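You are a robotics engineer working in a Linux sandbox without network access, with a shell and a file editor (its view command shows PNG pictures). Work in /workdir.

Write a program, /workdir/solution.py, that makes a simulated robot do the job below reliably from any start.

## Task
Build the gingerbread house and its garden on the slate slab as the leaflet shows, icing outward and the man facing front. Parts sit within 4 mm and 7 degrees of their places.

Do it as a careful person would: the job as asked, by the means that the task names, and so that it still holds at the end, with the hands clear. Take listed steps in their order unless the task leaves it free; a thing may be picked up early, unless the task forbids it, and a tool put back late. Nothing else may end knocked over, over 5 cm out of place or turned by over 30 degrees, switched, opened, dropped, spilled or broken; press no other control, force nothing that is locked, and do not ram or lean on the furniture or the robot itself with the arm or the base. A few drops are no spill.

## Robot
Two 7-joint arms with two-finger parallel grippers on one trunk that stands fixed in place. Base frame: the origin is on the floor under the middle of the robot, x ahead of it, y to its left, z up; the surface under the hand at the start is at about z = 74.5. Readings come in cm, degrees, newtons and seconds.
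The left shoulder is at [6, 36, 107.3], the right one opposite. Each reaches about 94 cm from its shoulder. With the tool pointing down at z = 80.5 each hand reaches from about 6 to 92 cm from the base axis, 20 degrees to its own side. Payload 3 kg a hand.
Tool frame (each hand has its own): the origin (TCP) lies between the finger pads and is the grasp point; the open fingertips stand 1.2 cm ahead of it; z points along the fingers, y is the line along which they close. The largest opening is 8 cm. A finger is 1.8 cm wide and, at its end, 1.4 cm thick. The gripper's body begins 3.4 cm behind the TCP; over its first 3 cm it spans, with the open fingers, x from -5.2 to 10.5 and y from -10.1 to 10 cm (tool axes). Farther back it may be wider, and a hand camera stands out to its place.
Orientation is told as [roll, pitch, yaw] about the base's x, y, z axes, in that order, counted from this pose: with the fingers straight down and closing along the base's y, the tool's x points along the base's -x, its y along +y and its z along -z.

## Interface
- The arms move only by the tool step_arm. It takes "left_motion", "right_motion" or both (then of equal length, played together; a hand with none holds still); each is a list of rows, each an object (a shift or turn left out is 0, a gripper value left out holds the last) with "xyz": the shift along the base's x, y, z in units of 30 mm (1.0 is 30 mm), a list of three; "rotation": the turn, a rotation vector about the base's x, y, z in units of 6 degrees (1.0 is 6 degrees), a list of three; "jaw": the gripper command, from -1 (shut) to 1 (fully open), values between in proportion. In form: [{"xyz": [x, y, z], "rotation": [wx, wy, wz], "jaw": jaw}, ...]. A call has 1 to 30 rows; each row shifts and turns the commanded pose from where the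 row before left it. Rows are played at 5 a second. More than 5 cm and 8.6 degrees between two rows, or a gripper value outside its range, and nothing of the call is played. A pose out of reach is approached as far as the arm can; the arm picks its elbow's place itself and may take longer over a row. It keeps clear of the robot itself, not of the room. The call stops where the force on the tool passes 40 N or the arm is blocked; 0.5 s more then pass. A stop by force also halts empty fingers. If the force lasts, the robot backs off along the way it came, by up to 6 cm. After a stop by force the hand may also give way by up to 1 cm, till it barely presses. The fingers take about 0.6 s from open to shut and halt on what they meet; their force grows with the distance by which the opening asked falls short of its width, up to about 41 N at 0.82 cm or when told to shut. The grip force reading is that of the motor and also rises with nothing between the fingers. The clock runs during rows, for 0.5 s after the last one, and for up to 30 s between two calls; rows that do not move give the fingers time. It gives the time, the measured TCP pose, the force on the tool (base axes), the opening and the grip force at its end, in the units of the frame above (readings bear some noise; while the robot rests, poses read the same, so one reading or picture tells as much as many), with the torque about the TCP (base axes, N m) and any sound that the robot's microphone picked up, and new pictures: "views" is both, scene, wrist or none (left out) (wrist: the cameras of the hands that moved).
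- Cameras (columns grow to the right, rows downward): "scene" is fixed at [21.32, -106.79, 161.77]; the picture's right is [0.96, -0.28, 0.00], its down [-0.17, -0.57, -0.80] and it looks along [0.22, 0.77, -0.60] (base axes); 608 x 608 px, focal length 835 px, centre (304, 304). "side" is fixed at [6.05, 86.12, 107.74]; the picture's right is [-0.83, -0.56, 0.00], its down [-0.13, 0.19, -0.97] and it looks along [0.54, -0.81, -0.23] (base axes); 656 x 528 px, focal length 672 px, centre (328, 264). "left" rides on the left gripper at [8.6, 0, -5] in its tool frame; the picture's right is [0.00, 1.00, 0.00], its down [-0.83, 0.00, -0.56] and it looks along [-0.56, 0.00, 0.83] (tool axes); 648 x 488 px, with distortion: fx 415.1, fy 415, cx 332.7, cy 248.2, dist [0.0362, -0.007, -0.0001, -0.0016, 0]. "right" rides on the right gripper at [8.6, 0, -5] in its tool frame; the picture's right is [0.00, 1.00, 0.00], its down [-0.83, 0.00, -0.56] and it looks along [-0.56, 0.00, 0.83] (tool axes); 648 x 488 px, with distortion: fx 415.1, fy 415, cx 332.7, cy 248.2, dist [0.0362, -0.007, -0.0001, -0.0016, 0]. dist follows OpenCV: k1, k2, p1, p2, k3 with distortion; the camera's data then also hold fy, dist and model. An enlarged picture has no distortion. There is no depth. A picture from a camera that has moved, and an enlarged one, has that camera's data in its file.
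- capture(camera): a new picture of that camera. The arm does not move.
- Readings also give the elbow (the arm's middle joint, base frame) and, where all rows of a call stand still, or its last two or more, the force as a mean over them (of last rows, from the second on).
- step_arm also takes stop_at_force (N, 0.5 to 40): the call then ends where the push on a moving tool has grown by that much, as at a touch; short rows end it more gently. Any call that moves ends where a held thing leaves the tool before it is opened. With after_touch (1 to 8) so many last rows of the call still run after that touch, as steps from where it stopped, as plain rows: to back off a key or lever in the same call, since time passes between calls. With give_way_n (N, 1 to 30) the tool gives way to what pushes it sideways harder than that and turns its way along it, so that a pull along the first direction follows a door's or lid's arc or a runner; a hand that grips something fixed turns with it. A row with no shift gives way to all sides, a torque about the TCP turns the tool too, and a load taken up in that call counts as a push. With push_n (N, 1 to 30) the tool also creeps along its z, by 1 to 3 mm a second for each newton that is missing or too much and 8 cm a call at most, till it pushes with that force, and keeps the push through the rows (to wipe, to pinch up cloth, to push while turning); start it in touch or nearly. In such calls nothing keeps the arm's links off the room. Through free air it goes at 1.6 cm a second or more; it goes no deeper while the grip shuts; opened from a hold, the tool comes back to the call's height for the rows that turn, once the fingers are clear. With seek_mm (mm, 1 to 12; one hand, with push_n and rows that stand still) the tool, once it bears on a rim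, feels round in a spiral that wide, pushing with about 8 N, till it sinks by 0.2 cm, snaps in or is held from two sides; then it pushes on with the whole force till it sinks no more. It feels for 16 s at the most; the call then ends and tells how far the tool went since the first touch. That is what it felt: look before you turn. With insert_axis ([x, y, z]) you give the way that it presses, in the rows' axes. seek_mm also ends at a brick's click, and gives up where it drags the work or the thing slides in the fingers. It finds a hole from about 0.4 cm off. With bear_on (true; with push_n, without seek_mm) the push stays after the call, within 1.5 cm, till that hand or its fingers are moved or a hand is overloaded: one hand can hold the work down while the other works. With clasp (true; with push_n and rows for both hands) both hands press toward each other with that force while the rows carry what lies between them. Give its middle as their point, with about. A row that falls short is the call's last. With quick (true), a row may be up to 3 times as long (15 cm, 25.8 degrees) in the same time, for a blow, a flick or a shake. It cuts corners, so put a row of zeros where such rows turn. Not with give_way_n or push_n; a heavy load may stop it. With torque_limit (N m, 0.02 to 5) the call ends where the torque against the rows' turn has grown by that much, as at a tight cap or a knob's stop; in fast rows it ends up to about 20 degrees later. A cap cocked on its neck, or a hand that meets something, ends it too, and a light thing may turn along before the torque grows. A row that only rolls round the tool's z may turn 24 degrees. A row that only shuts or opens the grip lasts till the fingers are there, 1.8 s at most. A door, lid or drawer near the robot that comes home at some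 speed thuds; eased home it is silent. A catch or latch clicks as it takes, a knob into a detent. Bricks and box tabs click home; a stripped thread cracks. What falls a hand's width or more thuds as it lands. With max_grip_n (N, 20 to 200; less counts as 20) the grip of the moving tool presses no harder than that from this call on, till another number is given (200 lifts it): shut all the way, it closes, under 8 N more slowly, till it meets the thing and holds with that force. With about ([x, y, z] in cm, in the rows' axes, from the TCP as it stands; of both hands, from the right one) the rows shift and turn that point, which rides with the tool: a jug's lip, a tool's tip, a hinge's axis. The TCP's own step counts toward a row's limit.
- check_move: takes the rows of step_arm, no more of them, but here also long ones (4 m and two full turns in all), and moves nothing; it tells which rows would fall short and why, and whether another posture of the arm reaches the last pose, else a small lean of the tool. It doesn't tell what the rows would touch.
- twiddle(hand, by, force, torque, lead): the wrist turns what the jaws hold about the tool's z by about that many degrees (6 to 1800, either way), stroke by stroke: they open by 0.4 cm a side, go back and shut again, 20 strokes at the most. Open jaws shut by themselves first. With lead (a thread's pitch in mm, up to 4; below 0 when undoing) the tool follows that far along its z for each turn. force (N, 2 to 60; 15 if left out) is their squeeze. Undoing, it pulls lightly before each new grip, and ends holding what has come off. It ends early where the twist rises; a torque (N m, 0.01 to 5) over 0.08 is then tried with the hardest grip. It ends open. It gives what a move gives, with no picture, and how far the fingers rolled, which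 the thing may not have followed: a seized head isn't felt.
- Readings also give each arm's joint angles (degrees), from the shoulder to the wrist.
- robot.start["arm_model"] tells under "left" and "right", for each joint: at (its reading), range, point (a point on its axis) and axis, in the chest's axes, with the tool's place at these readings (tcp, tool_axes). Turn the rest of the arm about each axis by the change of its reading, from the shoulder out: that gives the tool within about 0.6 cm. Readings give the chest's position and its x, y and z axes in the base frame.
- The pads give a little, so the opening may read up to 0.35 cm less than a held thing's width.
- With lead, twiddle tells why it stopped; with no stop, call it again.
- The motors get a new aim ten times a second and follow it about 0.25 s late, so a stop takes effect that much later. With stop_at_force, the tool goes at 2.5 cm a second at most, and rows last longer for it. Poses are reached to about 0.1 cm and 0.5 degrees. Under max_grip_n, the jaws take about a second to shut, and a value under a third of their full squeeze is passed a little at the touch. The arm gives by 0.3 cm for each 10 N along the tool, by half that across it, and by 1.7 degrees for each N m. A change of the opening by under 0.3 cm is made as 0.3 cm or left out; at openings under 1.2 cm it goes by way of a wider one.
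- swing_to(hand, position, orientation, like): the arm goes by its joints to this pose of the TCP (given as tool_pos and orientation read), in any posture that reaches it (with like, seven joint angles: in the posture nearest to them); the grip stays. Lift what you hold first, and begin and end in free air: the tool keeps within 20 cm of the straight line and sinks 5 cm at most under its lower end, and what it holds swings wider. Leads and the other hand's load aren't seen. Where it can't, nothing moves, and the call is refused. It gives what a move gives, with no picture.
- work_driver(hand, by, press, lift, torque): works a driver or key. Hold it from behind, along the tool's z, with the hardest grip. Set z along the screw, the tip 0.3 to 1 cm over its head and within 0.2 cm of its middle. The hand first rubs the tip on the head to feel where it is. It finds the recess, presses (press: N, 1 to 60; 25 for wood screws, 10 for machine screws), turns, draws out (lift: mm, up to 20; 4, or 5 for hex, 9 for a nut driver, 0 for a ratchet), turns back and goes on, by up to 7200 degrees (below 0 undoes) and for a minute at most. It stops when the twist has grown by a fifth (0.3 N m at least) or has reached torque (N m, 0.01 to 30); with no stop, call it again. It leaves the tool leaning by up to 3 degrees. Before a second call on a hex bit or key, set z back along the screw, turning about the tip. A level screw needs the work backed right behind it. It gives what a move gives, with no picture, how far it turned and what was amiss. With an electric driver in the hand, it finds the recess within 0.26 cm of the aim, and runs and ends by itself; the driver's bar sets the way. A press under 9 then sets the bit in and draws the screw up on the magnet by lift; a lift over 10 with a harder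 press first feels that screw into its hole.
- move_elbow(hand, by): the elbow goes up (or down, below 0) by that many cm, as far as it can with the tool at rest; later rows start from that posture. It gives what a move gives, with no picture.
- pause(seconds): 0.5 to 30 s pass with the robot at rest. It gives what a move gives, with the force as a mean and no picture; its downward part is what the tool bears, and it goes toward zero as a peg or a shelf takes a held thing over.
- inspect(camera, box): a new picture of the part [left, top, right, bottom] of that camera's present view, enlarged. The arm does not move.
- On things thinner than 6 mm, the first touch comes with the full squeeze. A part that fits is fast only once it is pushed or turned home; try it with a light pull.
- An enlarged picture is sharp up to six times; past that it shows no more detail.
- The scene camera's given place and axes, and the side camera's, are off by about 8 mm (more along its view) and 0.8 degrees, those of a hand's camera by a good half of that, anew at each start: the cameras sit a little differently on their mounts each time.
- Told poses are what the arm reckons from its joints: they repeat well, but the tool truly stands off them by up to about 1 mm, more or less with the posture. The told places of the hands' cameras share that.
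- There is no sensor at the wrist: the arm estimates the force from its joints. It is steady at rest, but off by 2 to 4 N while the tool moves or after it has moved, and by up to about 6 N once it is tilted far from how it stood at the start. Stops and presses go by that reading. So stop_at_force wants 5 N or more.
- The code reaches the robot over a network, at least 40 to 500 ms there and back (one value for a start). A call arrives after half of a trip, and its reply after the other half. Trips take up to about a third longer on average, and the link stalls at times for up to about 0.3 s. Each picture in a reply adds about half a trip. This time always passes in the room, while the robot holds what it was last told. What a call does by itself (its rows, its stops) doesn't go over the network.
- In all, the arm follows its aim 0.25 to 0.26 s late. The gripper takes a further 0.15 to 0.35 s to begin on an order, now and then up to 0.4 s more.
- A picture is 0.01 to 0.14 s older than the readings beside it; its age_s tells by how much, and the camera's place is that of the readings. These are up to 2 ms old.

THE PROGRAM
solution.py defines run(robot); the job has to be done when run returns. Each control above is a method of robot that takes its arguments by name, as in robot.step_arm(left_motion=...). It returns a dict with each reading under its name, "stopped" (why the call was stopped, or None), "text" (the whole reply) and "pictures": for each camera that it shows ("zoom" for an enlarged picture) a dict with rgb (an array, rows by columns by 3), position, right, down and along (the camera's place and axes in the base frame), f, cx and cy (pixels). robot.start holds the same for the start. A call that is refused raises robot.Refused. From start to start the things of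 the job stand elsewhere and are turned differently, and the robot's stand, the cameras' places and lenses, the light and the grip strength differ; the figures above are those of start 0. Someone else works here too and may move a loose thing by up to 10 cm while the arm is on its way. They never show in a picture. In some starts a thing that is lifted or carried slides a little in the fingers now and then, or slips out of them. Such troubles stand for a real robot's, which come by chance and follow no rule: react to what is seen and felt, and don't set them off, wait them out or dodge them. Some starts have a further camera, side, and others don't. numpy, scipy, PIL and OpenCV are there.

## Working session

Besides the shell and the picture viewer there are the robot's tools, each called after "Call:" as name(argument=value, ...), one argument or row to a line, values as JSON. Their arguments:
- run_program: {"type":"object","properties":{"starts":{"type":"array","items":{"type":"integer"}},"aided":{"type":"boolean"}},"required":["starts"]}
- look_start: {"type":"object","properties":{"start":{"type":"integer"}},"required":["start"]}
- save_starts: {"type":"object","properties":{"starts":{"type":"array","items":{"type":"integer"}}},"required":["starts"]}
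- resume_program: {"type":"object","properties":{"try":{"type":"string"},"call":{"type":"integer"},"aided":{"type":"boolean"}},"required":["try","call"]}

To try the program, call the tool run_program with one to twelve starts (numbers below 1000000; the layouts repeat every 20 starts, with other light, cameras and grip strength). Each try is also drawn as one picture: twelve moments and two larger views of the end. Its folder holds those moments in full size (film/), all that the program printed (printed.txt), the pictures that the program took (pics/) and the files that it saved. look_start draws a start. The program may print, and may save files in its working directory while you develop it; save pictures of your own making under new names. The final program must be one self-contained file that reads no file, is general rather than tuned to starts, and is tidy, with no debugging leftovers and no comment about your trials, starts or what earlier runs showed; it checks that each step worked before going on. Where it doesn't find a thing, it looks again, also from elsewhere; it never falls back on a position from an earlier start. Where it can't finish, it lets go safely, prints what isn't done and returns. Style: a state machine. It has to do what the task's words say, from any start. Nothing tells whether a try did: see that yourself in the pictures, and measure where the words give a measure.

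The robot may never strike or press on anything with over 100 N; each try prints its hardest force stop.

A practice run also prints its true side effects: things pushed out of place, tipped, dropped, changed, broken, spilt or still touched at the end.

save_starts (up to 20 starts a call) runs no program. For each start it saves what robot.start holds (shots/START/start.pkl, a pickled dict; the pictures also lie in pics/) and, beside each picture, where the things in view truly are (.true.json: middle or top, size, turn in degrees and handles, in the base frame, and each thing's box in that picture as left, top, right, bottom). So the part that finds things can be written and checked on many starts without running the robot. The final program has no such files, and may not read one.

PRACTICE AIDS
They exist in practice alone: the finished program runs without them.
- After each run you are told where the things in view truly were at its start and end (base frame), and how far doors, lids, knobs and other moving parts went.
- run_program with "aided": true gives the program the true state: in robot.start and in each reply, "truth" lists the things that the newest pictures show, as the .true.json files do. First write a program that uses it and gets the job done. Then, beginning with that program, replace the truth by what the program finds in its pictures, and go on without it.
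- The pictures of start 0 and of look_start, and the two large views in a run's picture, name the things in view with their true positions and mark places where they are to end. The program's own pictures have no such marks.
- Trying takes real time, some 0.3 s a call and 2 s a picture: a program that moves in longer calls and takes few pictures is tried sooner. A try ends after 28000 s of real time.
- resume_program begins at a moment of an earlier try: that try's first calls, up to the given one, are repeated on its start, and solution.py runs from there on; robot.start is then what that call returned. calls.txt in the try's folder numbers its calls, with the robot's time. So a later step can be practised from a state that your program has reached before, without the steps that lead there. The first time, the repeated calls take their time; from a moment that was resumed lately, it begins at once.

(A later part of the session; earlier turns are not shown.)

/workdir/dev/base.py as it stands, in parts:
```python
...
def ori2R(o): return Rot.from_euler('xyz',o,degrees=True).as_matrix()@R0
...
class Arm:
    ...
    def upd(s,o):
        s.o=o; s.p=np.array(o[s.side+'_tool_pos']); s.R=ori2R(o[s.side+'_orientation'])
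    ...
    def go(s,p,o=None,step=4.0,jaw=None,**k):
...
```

View /tmp/a.png

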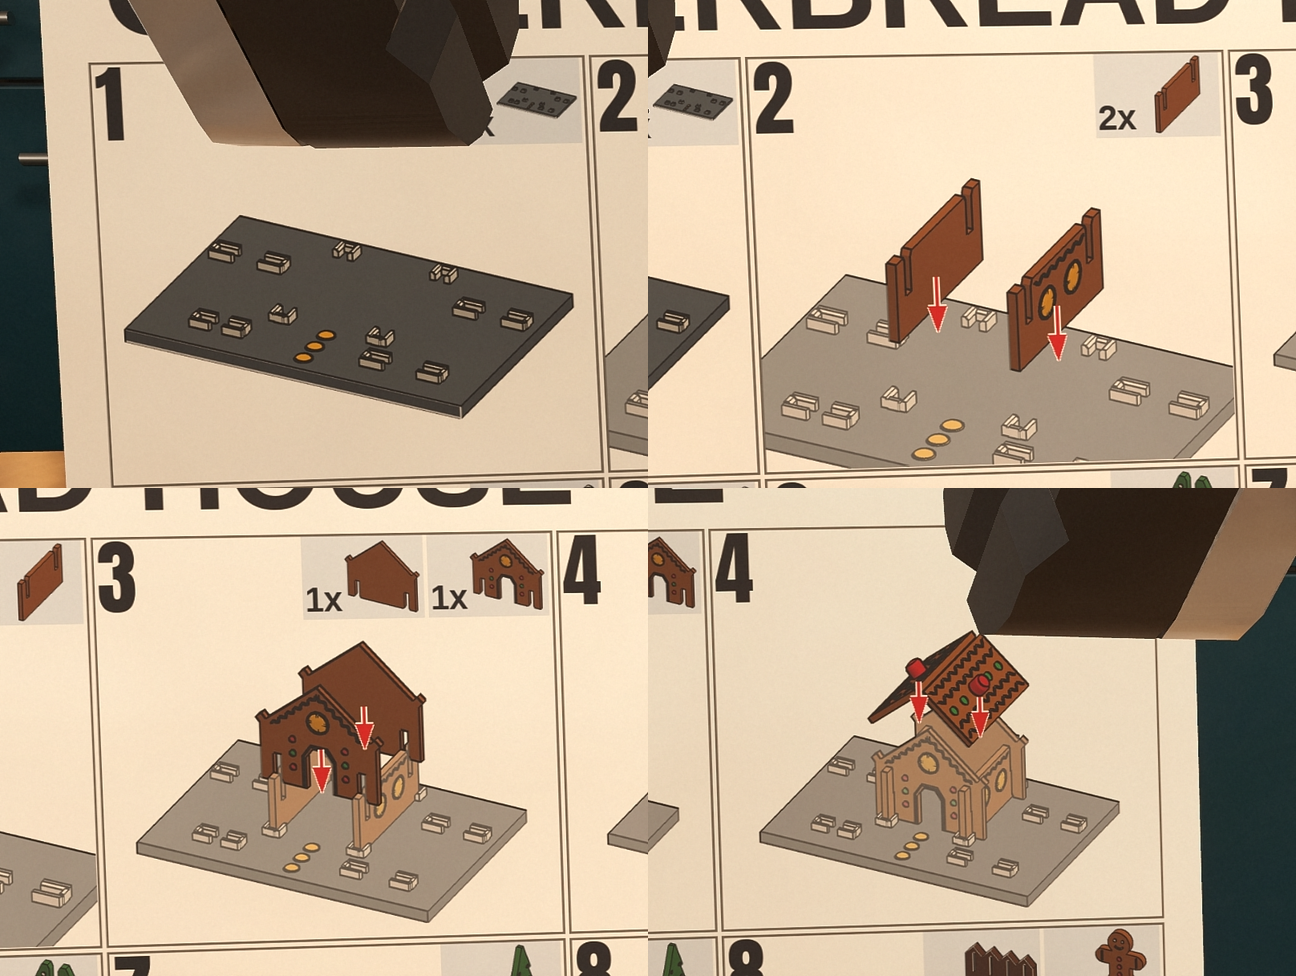

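View /tmp/b.png

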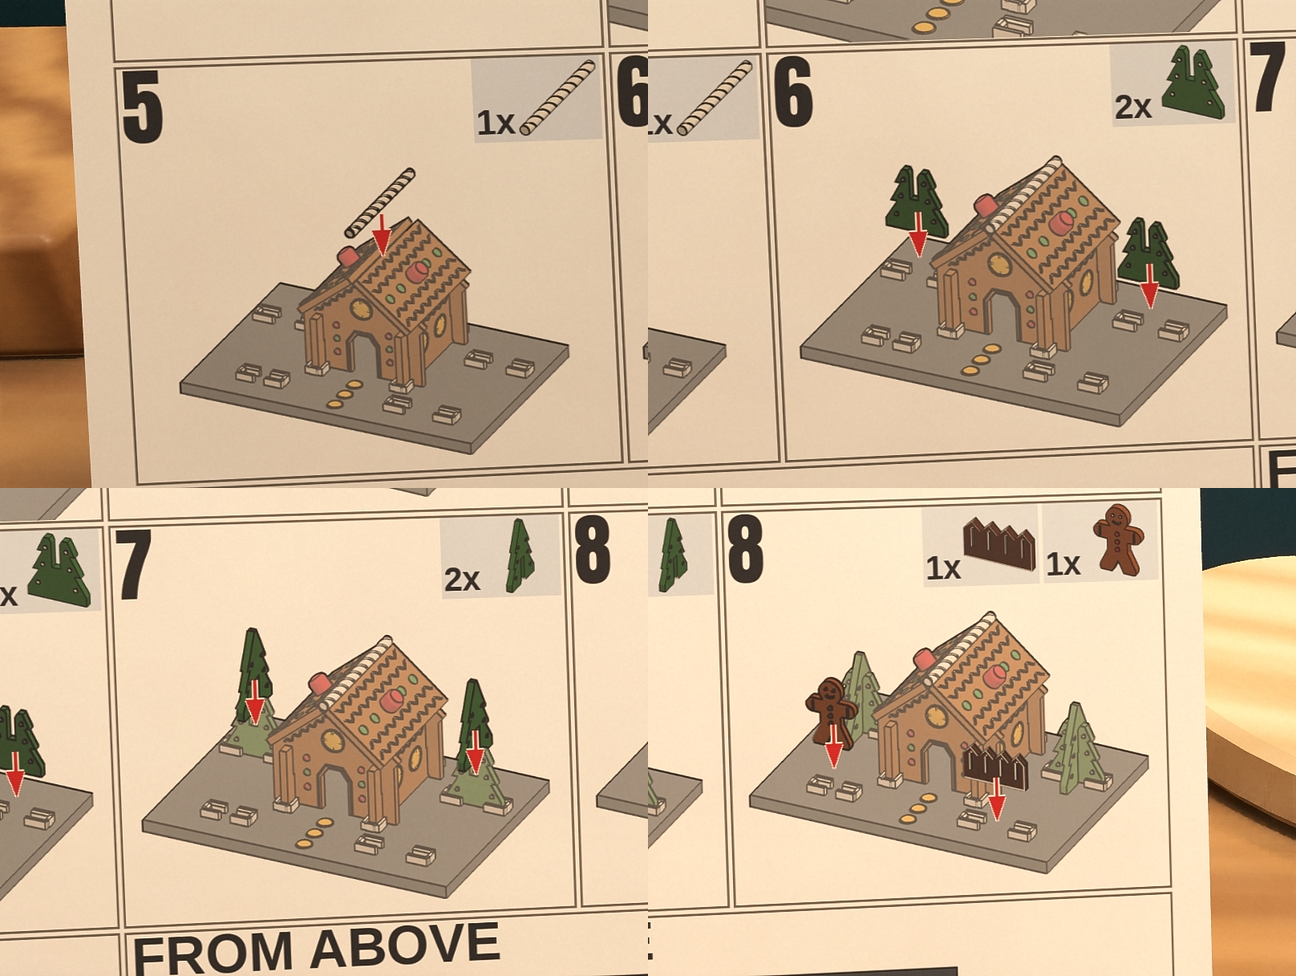

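View /tmp/c.png

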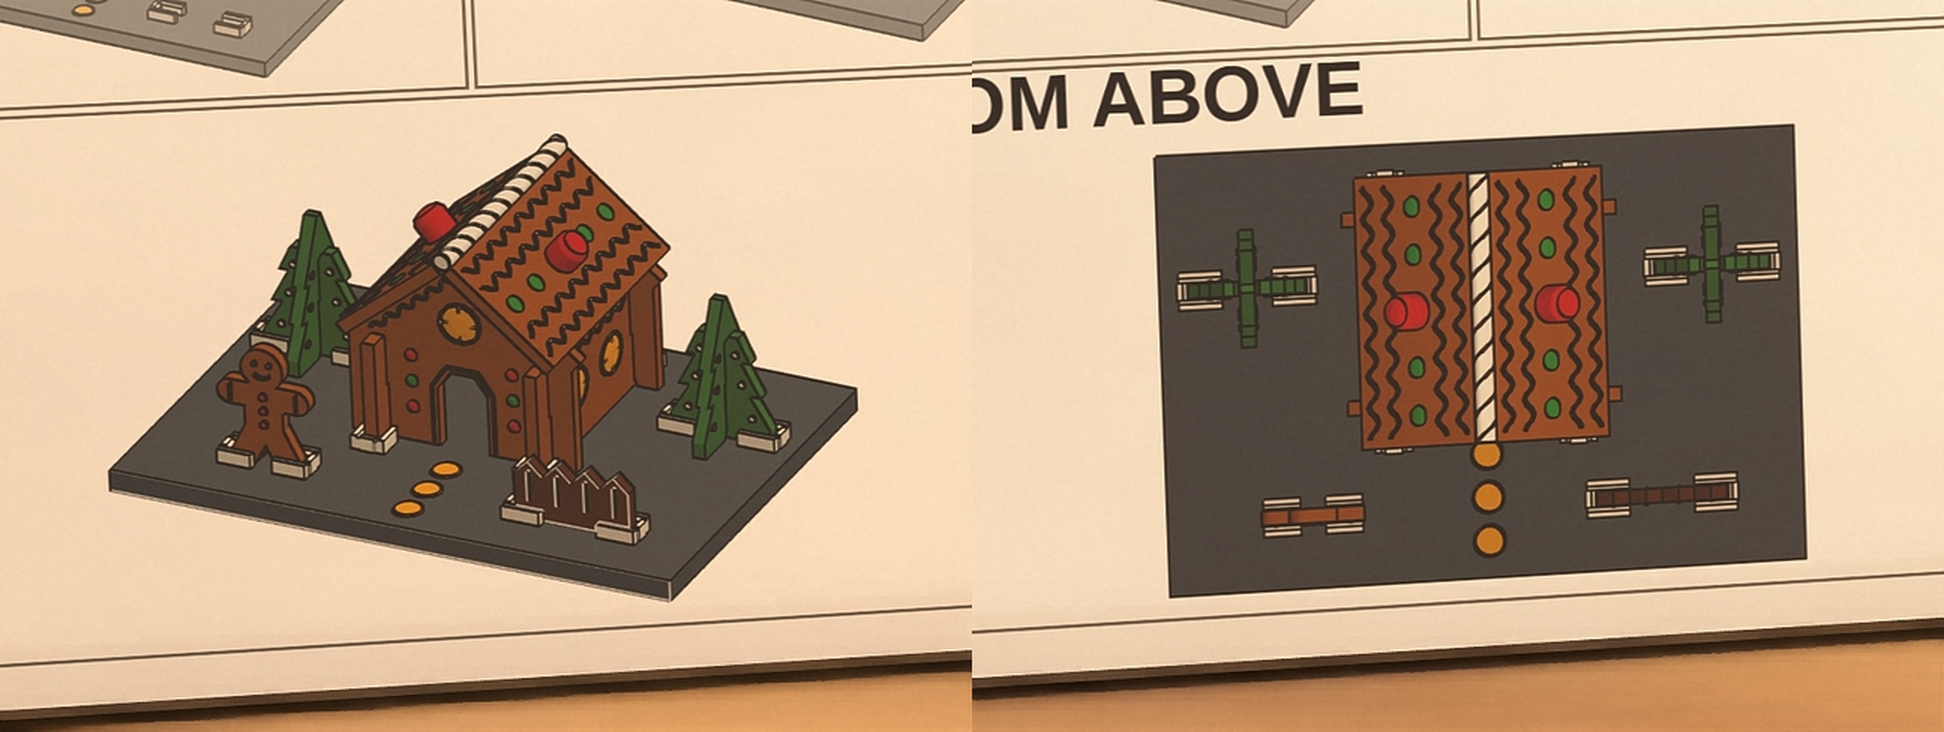

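```bash
cd /workdir; cat >> dev/base.py <<'E'
CAMP=np.array([8.6,0,-5.]); 
def campose(target,dist,az,el):
    """tool pose whose camera looks at target from dist; az = heading of the view, el = degrees below level"""
    R=Rot.from_euler('z',az,degrees=True).as_matrix()@ori2R([0,el-55.8,0])
    a=R@np.array([-0.562,0,0.827])
    return np.array(target)-dist*a-R@CAMP,R
def proj(p,X):
    X=np.atleast_2d(X)-p['position']
    x=X@p['right']/(X@p['along']); y=X@p['down']/(X@p['along'])
    if 'dist' in p:
        k1,k2,p1,p2,k3=p['dist']; r2=x*x+y*y; q=1+k1*r2+k2*r2*r2+k3*r2**3
        x,y=x*q+2*p1*x*y+p2*(r2+2*x*x),y*q+p1*(r2+2*y*y)+2*p2*x*y
    return np.c_[p['cx']+p['f']*x,p['cy']+p.get('fy',p['f'])*y]
def zoom(robot,cam,pic,X,mag):
    u,v=proj(pic,X)[0]; H,W=pic['rgb'].shape[:2]; w,h=W/mag,H/mag
    l=int(np.clip(u-w/2,0,W-w)); t=int(np.clip(v-h/2,0,H-h))
    return robot.inspect(camera=cam,box=[l,t,int(l+w),int(t+h)])['pictures']['zoom']
def thing(robot,name,i=0):
    return [t for t in robot.start['truth'] if t['name']==name][i]
def local(t,p):
    a=np.radians(t['yaw']); c,s=np.cos(a),np.sin(a)
    return np.array([t['centre'][0]+c*p[0]-s*p[1],t['centre'][1]+s*p[0]+c*p[1],p[2]])
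E
cat dev/base.py > solution.py; cat >> solution.py <<'E'
def run(robot):
    L=Arm(robot,'left'); R=Arm(robot,'right')
    S=thing(robot,'slate slab'); log=[]
    def look(A,tag,tgt,d,az,el,zs=()):
        p,Rm=campose(tgt,d,az,el)
        A.go(p,Rm); o=robot.pause(seconds=0.5); A.upd(o)
        pic=robot.capture(camera=A.side)['pictures'][A.side]
        log.append((tag,A.side,A.p,A.R,pic))
        for i,(X,m) in enumerate(zs):
            log.append((f'{tag}_z{i}',A.side,A.p,A.R,zoom(robot,A.side,pic,X,m)))
    c=local(S,[0,0,75.7])
    look(R,'top',local(S,[0,3,75.7]),30,6,90,[(local(S,[x,y,76.2]),4) for x,y in [(-11.3,4.5),(11.3,4.5),(-8.4,-7),(8.4,-7),(-4.5,8.3),(4.5,8.3),(-3,-5),(3,-5)]])
    look(R,'obl0',c,32,6,45,[(local(S,[x,y,76.2]),6) for x,y in [(4.5,-4),(8.4,-7),(-8.4,-7)]])
    look(R,'obl90',c,32,96,40,[(local(S,[x,y,76.2]),6) for x,y in [(4.5,-4),(8.4,-7),(11.3,4.5)]])
    look(R,'obl45',c,32,50,60)
    look(R,'oblm60',c,32,-50,65)
    R.go([50,-30,105],[0,0,0])
    B=thing(robot,'first biscuit board')
    look(L,'b0',local(B,[0,0,79]),34,4,35,[(t['centre'],3) for t in robot.start['truth'] if any(k in t['name'] for k in('wall','gable','tree'))])
    look(L,'btop',local(B,[0,2,79]),30,4,90)
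    look(R,'m0',np.array([60,-27,78]),26,3,35,[(t['centre'],4) for t in robot.start['truth'] if any(k in t['name'] for k in('man','fence','candy'))])
    look(R,'rtop',np.array([50,-30,76]),30,3,90,[(t['centre'],2.5) for t in robot.start['truth'] if any(k in t['name'] for k in('roof','candy'))])
    pickle.dump(log,open('log.pkl','wb'))
E
```

```text
(no output)
```

Call:
run_program(
  starts=[0],
  aided=true,
)

```text
start 0: the program ran to its end; ended at 64 s after 56 calls; force stops 0; side effects: none; picture: runs/004_start0/film.png
truly, at the start (base frame, cm): slate slab middle [49.8, 3.9, 75.6], turned -84.0 degrees; gingerbread wall middle [42.1, 32.5, 78.3], turned -86.0 degrees; gingerbread door gable middle [56.5, 33.4, 80.9], turned -86.0 degrees; short biscuit tree middle [41.3, 43.9, 78.3], turned -86.0 degrees; tall biscuit tree middle [55.8, 44.9, 79.3], turned -86.0 degrees; gingerbread roof middle [45.2, -22.4, 76.4], turned -87.0 degrees; gingerbread wall middle [49.0, 32.9, 78.3], turned -86.0 degrees; gingerbread plain gable middle [64.5, 33.9, 80.9], turned -86.0 degrees; short biscuit tree middle [48.3, 44.4, 78.3], turned -86.0 degrees; tall biscuit tree middle [63.8, 45.4, 79.3], turned -86.0 degrees; gingerbread roof middle [40.6, -38.4, 76.4], turned 147.0 degrees; gingerbread man middle [63.2, -21.9, 78.6], turned -87.0 degrees; chocolate biscuit fence middle [63.7, -31.9, 77.0], turned -87.0 degrees; candy stick middle [57.0, -27.3, 76.6], turned 4.0 degrees; first biscuit board middle [53.3, 37.2, 75.3], turned -86.0 degrees; gingerbread leaflet middle [85.9, 0.6, 87.8], turned -85.0 degrees
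truly, at the end (base frame, cm): slate slab middle [49.8, 3.9, 75.6], turned -84.0 degrees; gingerbread wall middle [42.1, 32.5, 78.3], turned -86.0 degrees; gingerbread door gable middle [56.5, 33.4, 80.9], turned -86.0 degrees; short biscuit tree middle [41.3, 43.9, 78.3], turned -86.0 degrees; tall biscuit tree middle [55.8, 44.9, 79.3], turned -86.0 degrees; gingerbread roof middle [45.2, -22.4, 76.4], turned -87.0 degrees; gingerbread wall middle [49.0, 32.9, 78.3], turned -86.0 degrees; gingerbread plain gable middle [64.5, 33.9, 80.9], turned -86.0 degrees; short biscuit tree middle [48.3, 44.4, 78.3], turned -86.0 degrees; tall biscuit tree middle [63.8, 45.4, 79.3], turned -86.0 degrees; gingerbread roof middle [40.6, -38.4, 76.4], turned 147.0 degrees; gingerbread man middle [63.2, -21.9, 78.6], turned -87.0 degrees; chocolate biscuit fence middle [63.7, -31.9, 77.0], turned -87.0 degrees; candy stick middle [57.0, -27.3, 76.6], turned 4.0 degrees; second biscuit board middle [52.5, -28.5, 75.4], turned -87.0 degrees; first biscuit board middle [53.3, 37.2, 75.3], turned -86.0 degrees
right at [57.05  4.6  96.73] [-0.1, 34.1, 6.1] [27.4, 47.1, 10.0, 62.3, 9.1, 101.0, 29.4]
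right at [36.59  2.61 94.97] [0.5, -10.8, 6.1] [39.3, -1.6, 13.4, 142.8, -13.5, 31.8, 57.6]
right at [ 51.44 -10.99  93.78] [-0.5, -16.2, 96.1] [27.8, 4.6, -1.4, 136.1, 26.3, 35.9, -90.7]
right at [44.76 -2.08 97.74] [-0.3, 4.5, 49.8] [37.9, 3.5, 3.6, 128.1, -1.5, 52.9, -7.4]
right at [46.12  8.35 98.39] [0.3, 9.1, -50.4] [44.4, 13.3, 1.5, 115.0, 11.2, 50.9, 89.2]
right at [ 49.98 -30.12 105.05] [0.1, 0.0, 0.1] [28.7, -17.6, -20.3, 139.7, -7.0, 57.0, 13.0]
left at [37.03 36.67 97.32] [0.0, -18.3, 3.5] [-48.2, -74.8, 62.4, 173.9, 73.8, 63.9, -43.5]
left at [ 59.65  37.64 100.05] [-0.1, 34.2, 3.9] [-127.6, -53.0, 103.9, 91.8, 37.1, 108.4, -27.5]
right at [ 48.59 -27.64  91.29] [-0.2, -20.8, 2.8] [17.5, -5.4, -11.8, 160.7, -31.2, 4.4, 33.5]
right at [ 54.3  -29.69  97.02] [-0.1, 34.2, 2.9] [29.2, 18.7, -24.6, 108.9, 7.8, 88.6, -2.1]
```

```bash
cd /workdir; cat > dev/sheet.py <<'E'
import pickle,sys,numpy as np,cv2
def sheet(ims,name,c=3,labels=None,scale=1):
    h=max(i.shape[0] for i in ims); w=max(i.shape[1] for i in ims)
    W=np.zeros((h*((len(ims)+c-1)//c),w*min(c,len(ims)),3),np.uint8)
    for i,m in enumerate(ims):
        W[h*(i//c):h*(i//c)+m.shape[0],w*(i%c):w*(i%c)+m.shape[1]]=m[...,::-1]
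        if labels: cv2.putText(W,str(labels[i]),(w*(i%c)+5,h*(i//c)+18),0,0.6,(0,255,255),2)
    if scale!=1: W=cv2.resize(W,None,fx=scale,fy=scale,interpolation=cv2.INTER_AREA if scale<1 else cv2.INTER_CUBIC)
    cv2.imwrite(name,W)
if __name__=='__main__':
    log=pickle.load(open(sys.argv[1],'rb'))
    pre=sys.argv[3:]
    L=[l for l in log if any(l[0]==p or (p.endswith('*') and l[0].startswith(p[:-1])) for p in pre)]
    sheet([l[4]['rgb'] for l in L],sys.argv[2],3 if len(L)>4 else 2,[l[0] for l in L])
E
python3 dev/sheet.py runs/004_start0/log.pkl /tmp/a.png 'top*'; python3 dev/sheet.py runs/004_start0/log.pkl /tmp/b.png 'obl0*' 'obl90*' obl45;  python3 dev/sheet.py runs/004_start0/log.pkl /tmp/c.png 'b0*'; python3 dev/sheet.py runs/004_start0/log.pkl /tmp/d.png btop 'm0*' 'rtop*'
```

```text
(no output)
```

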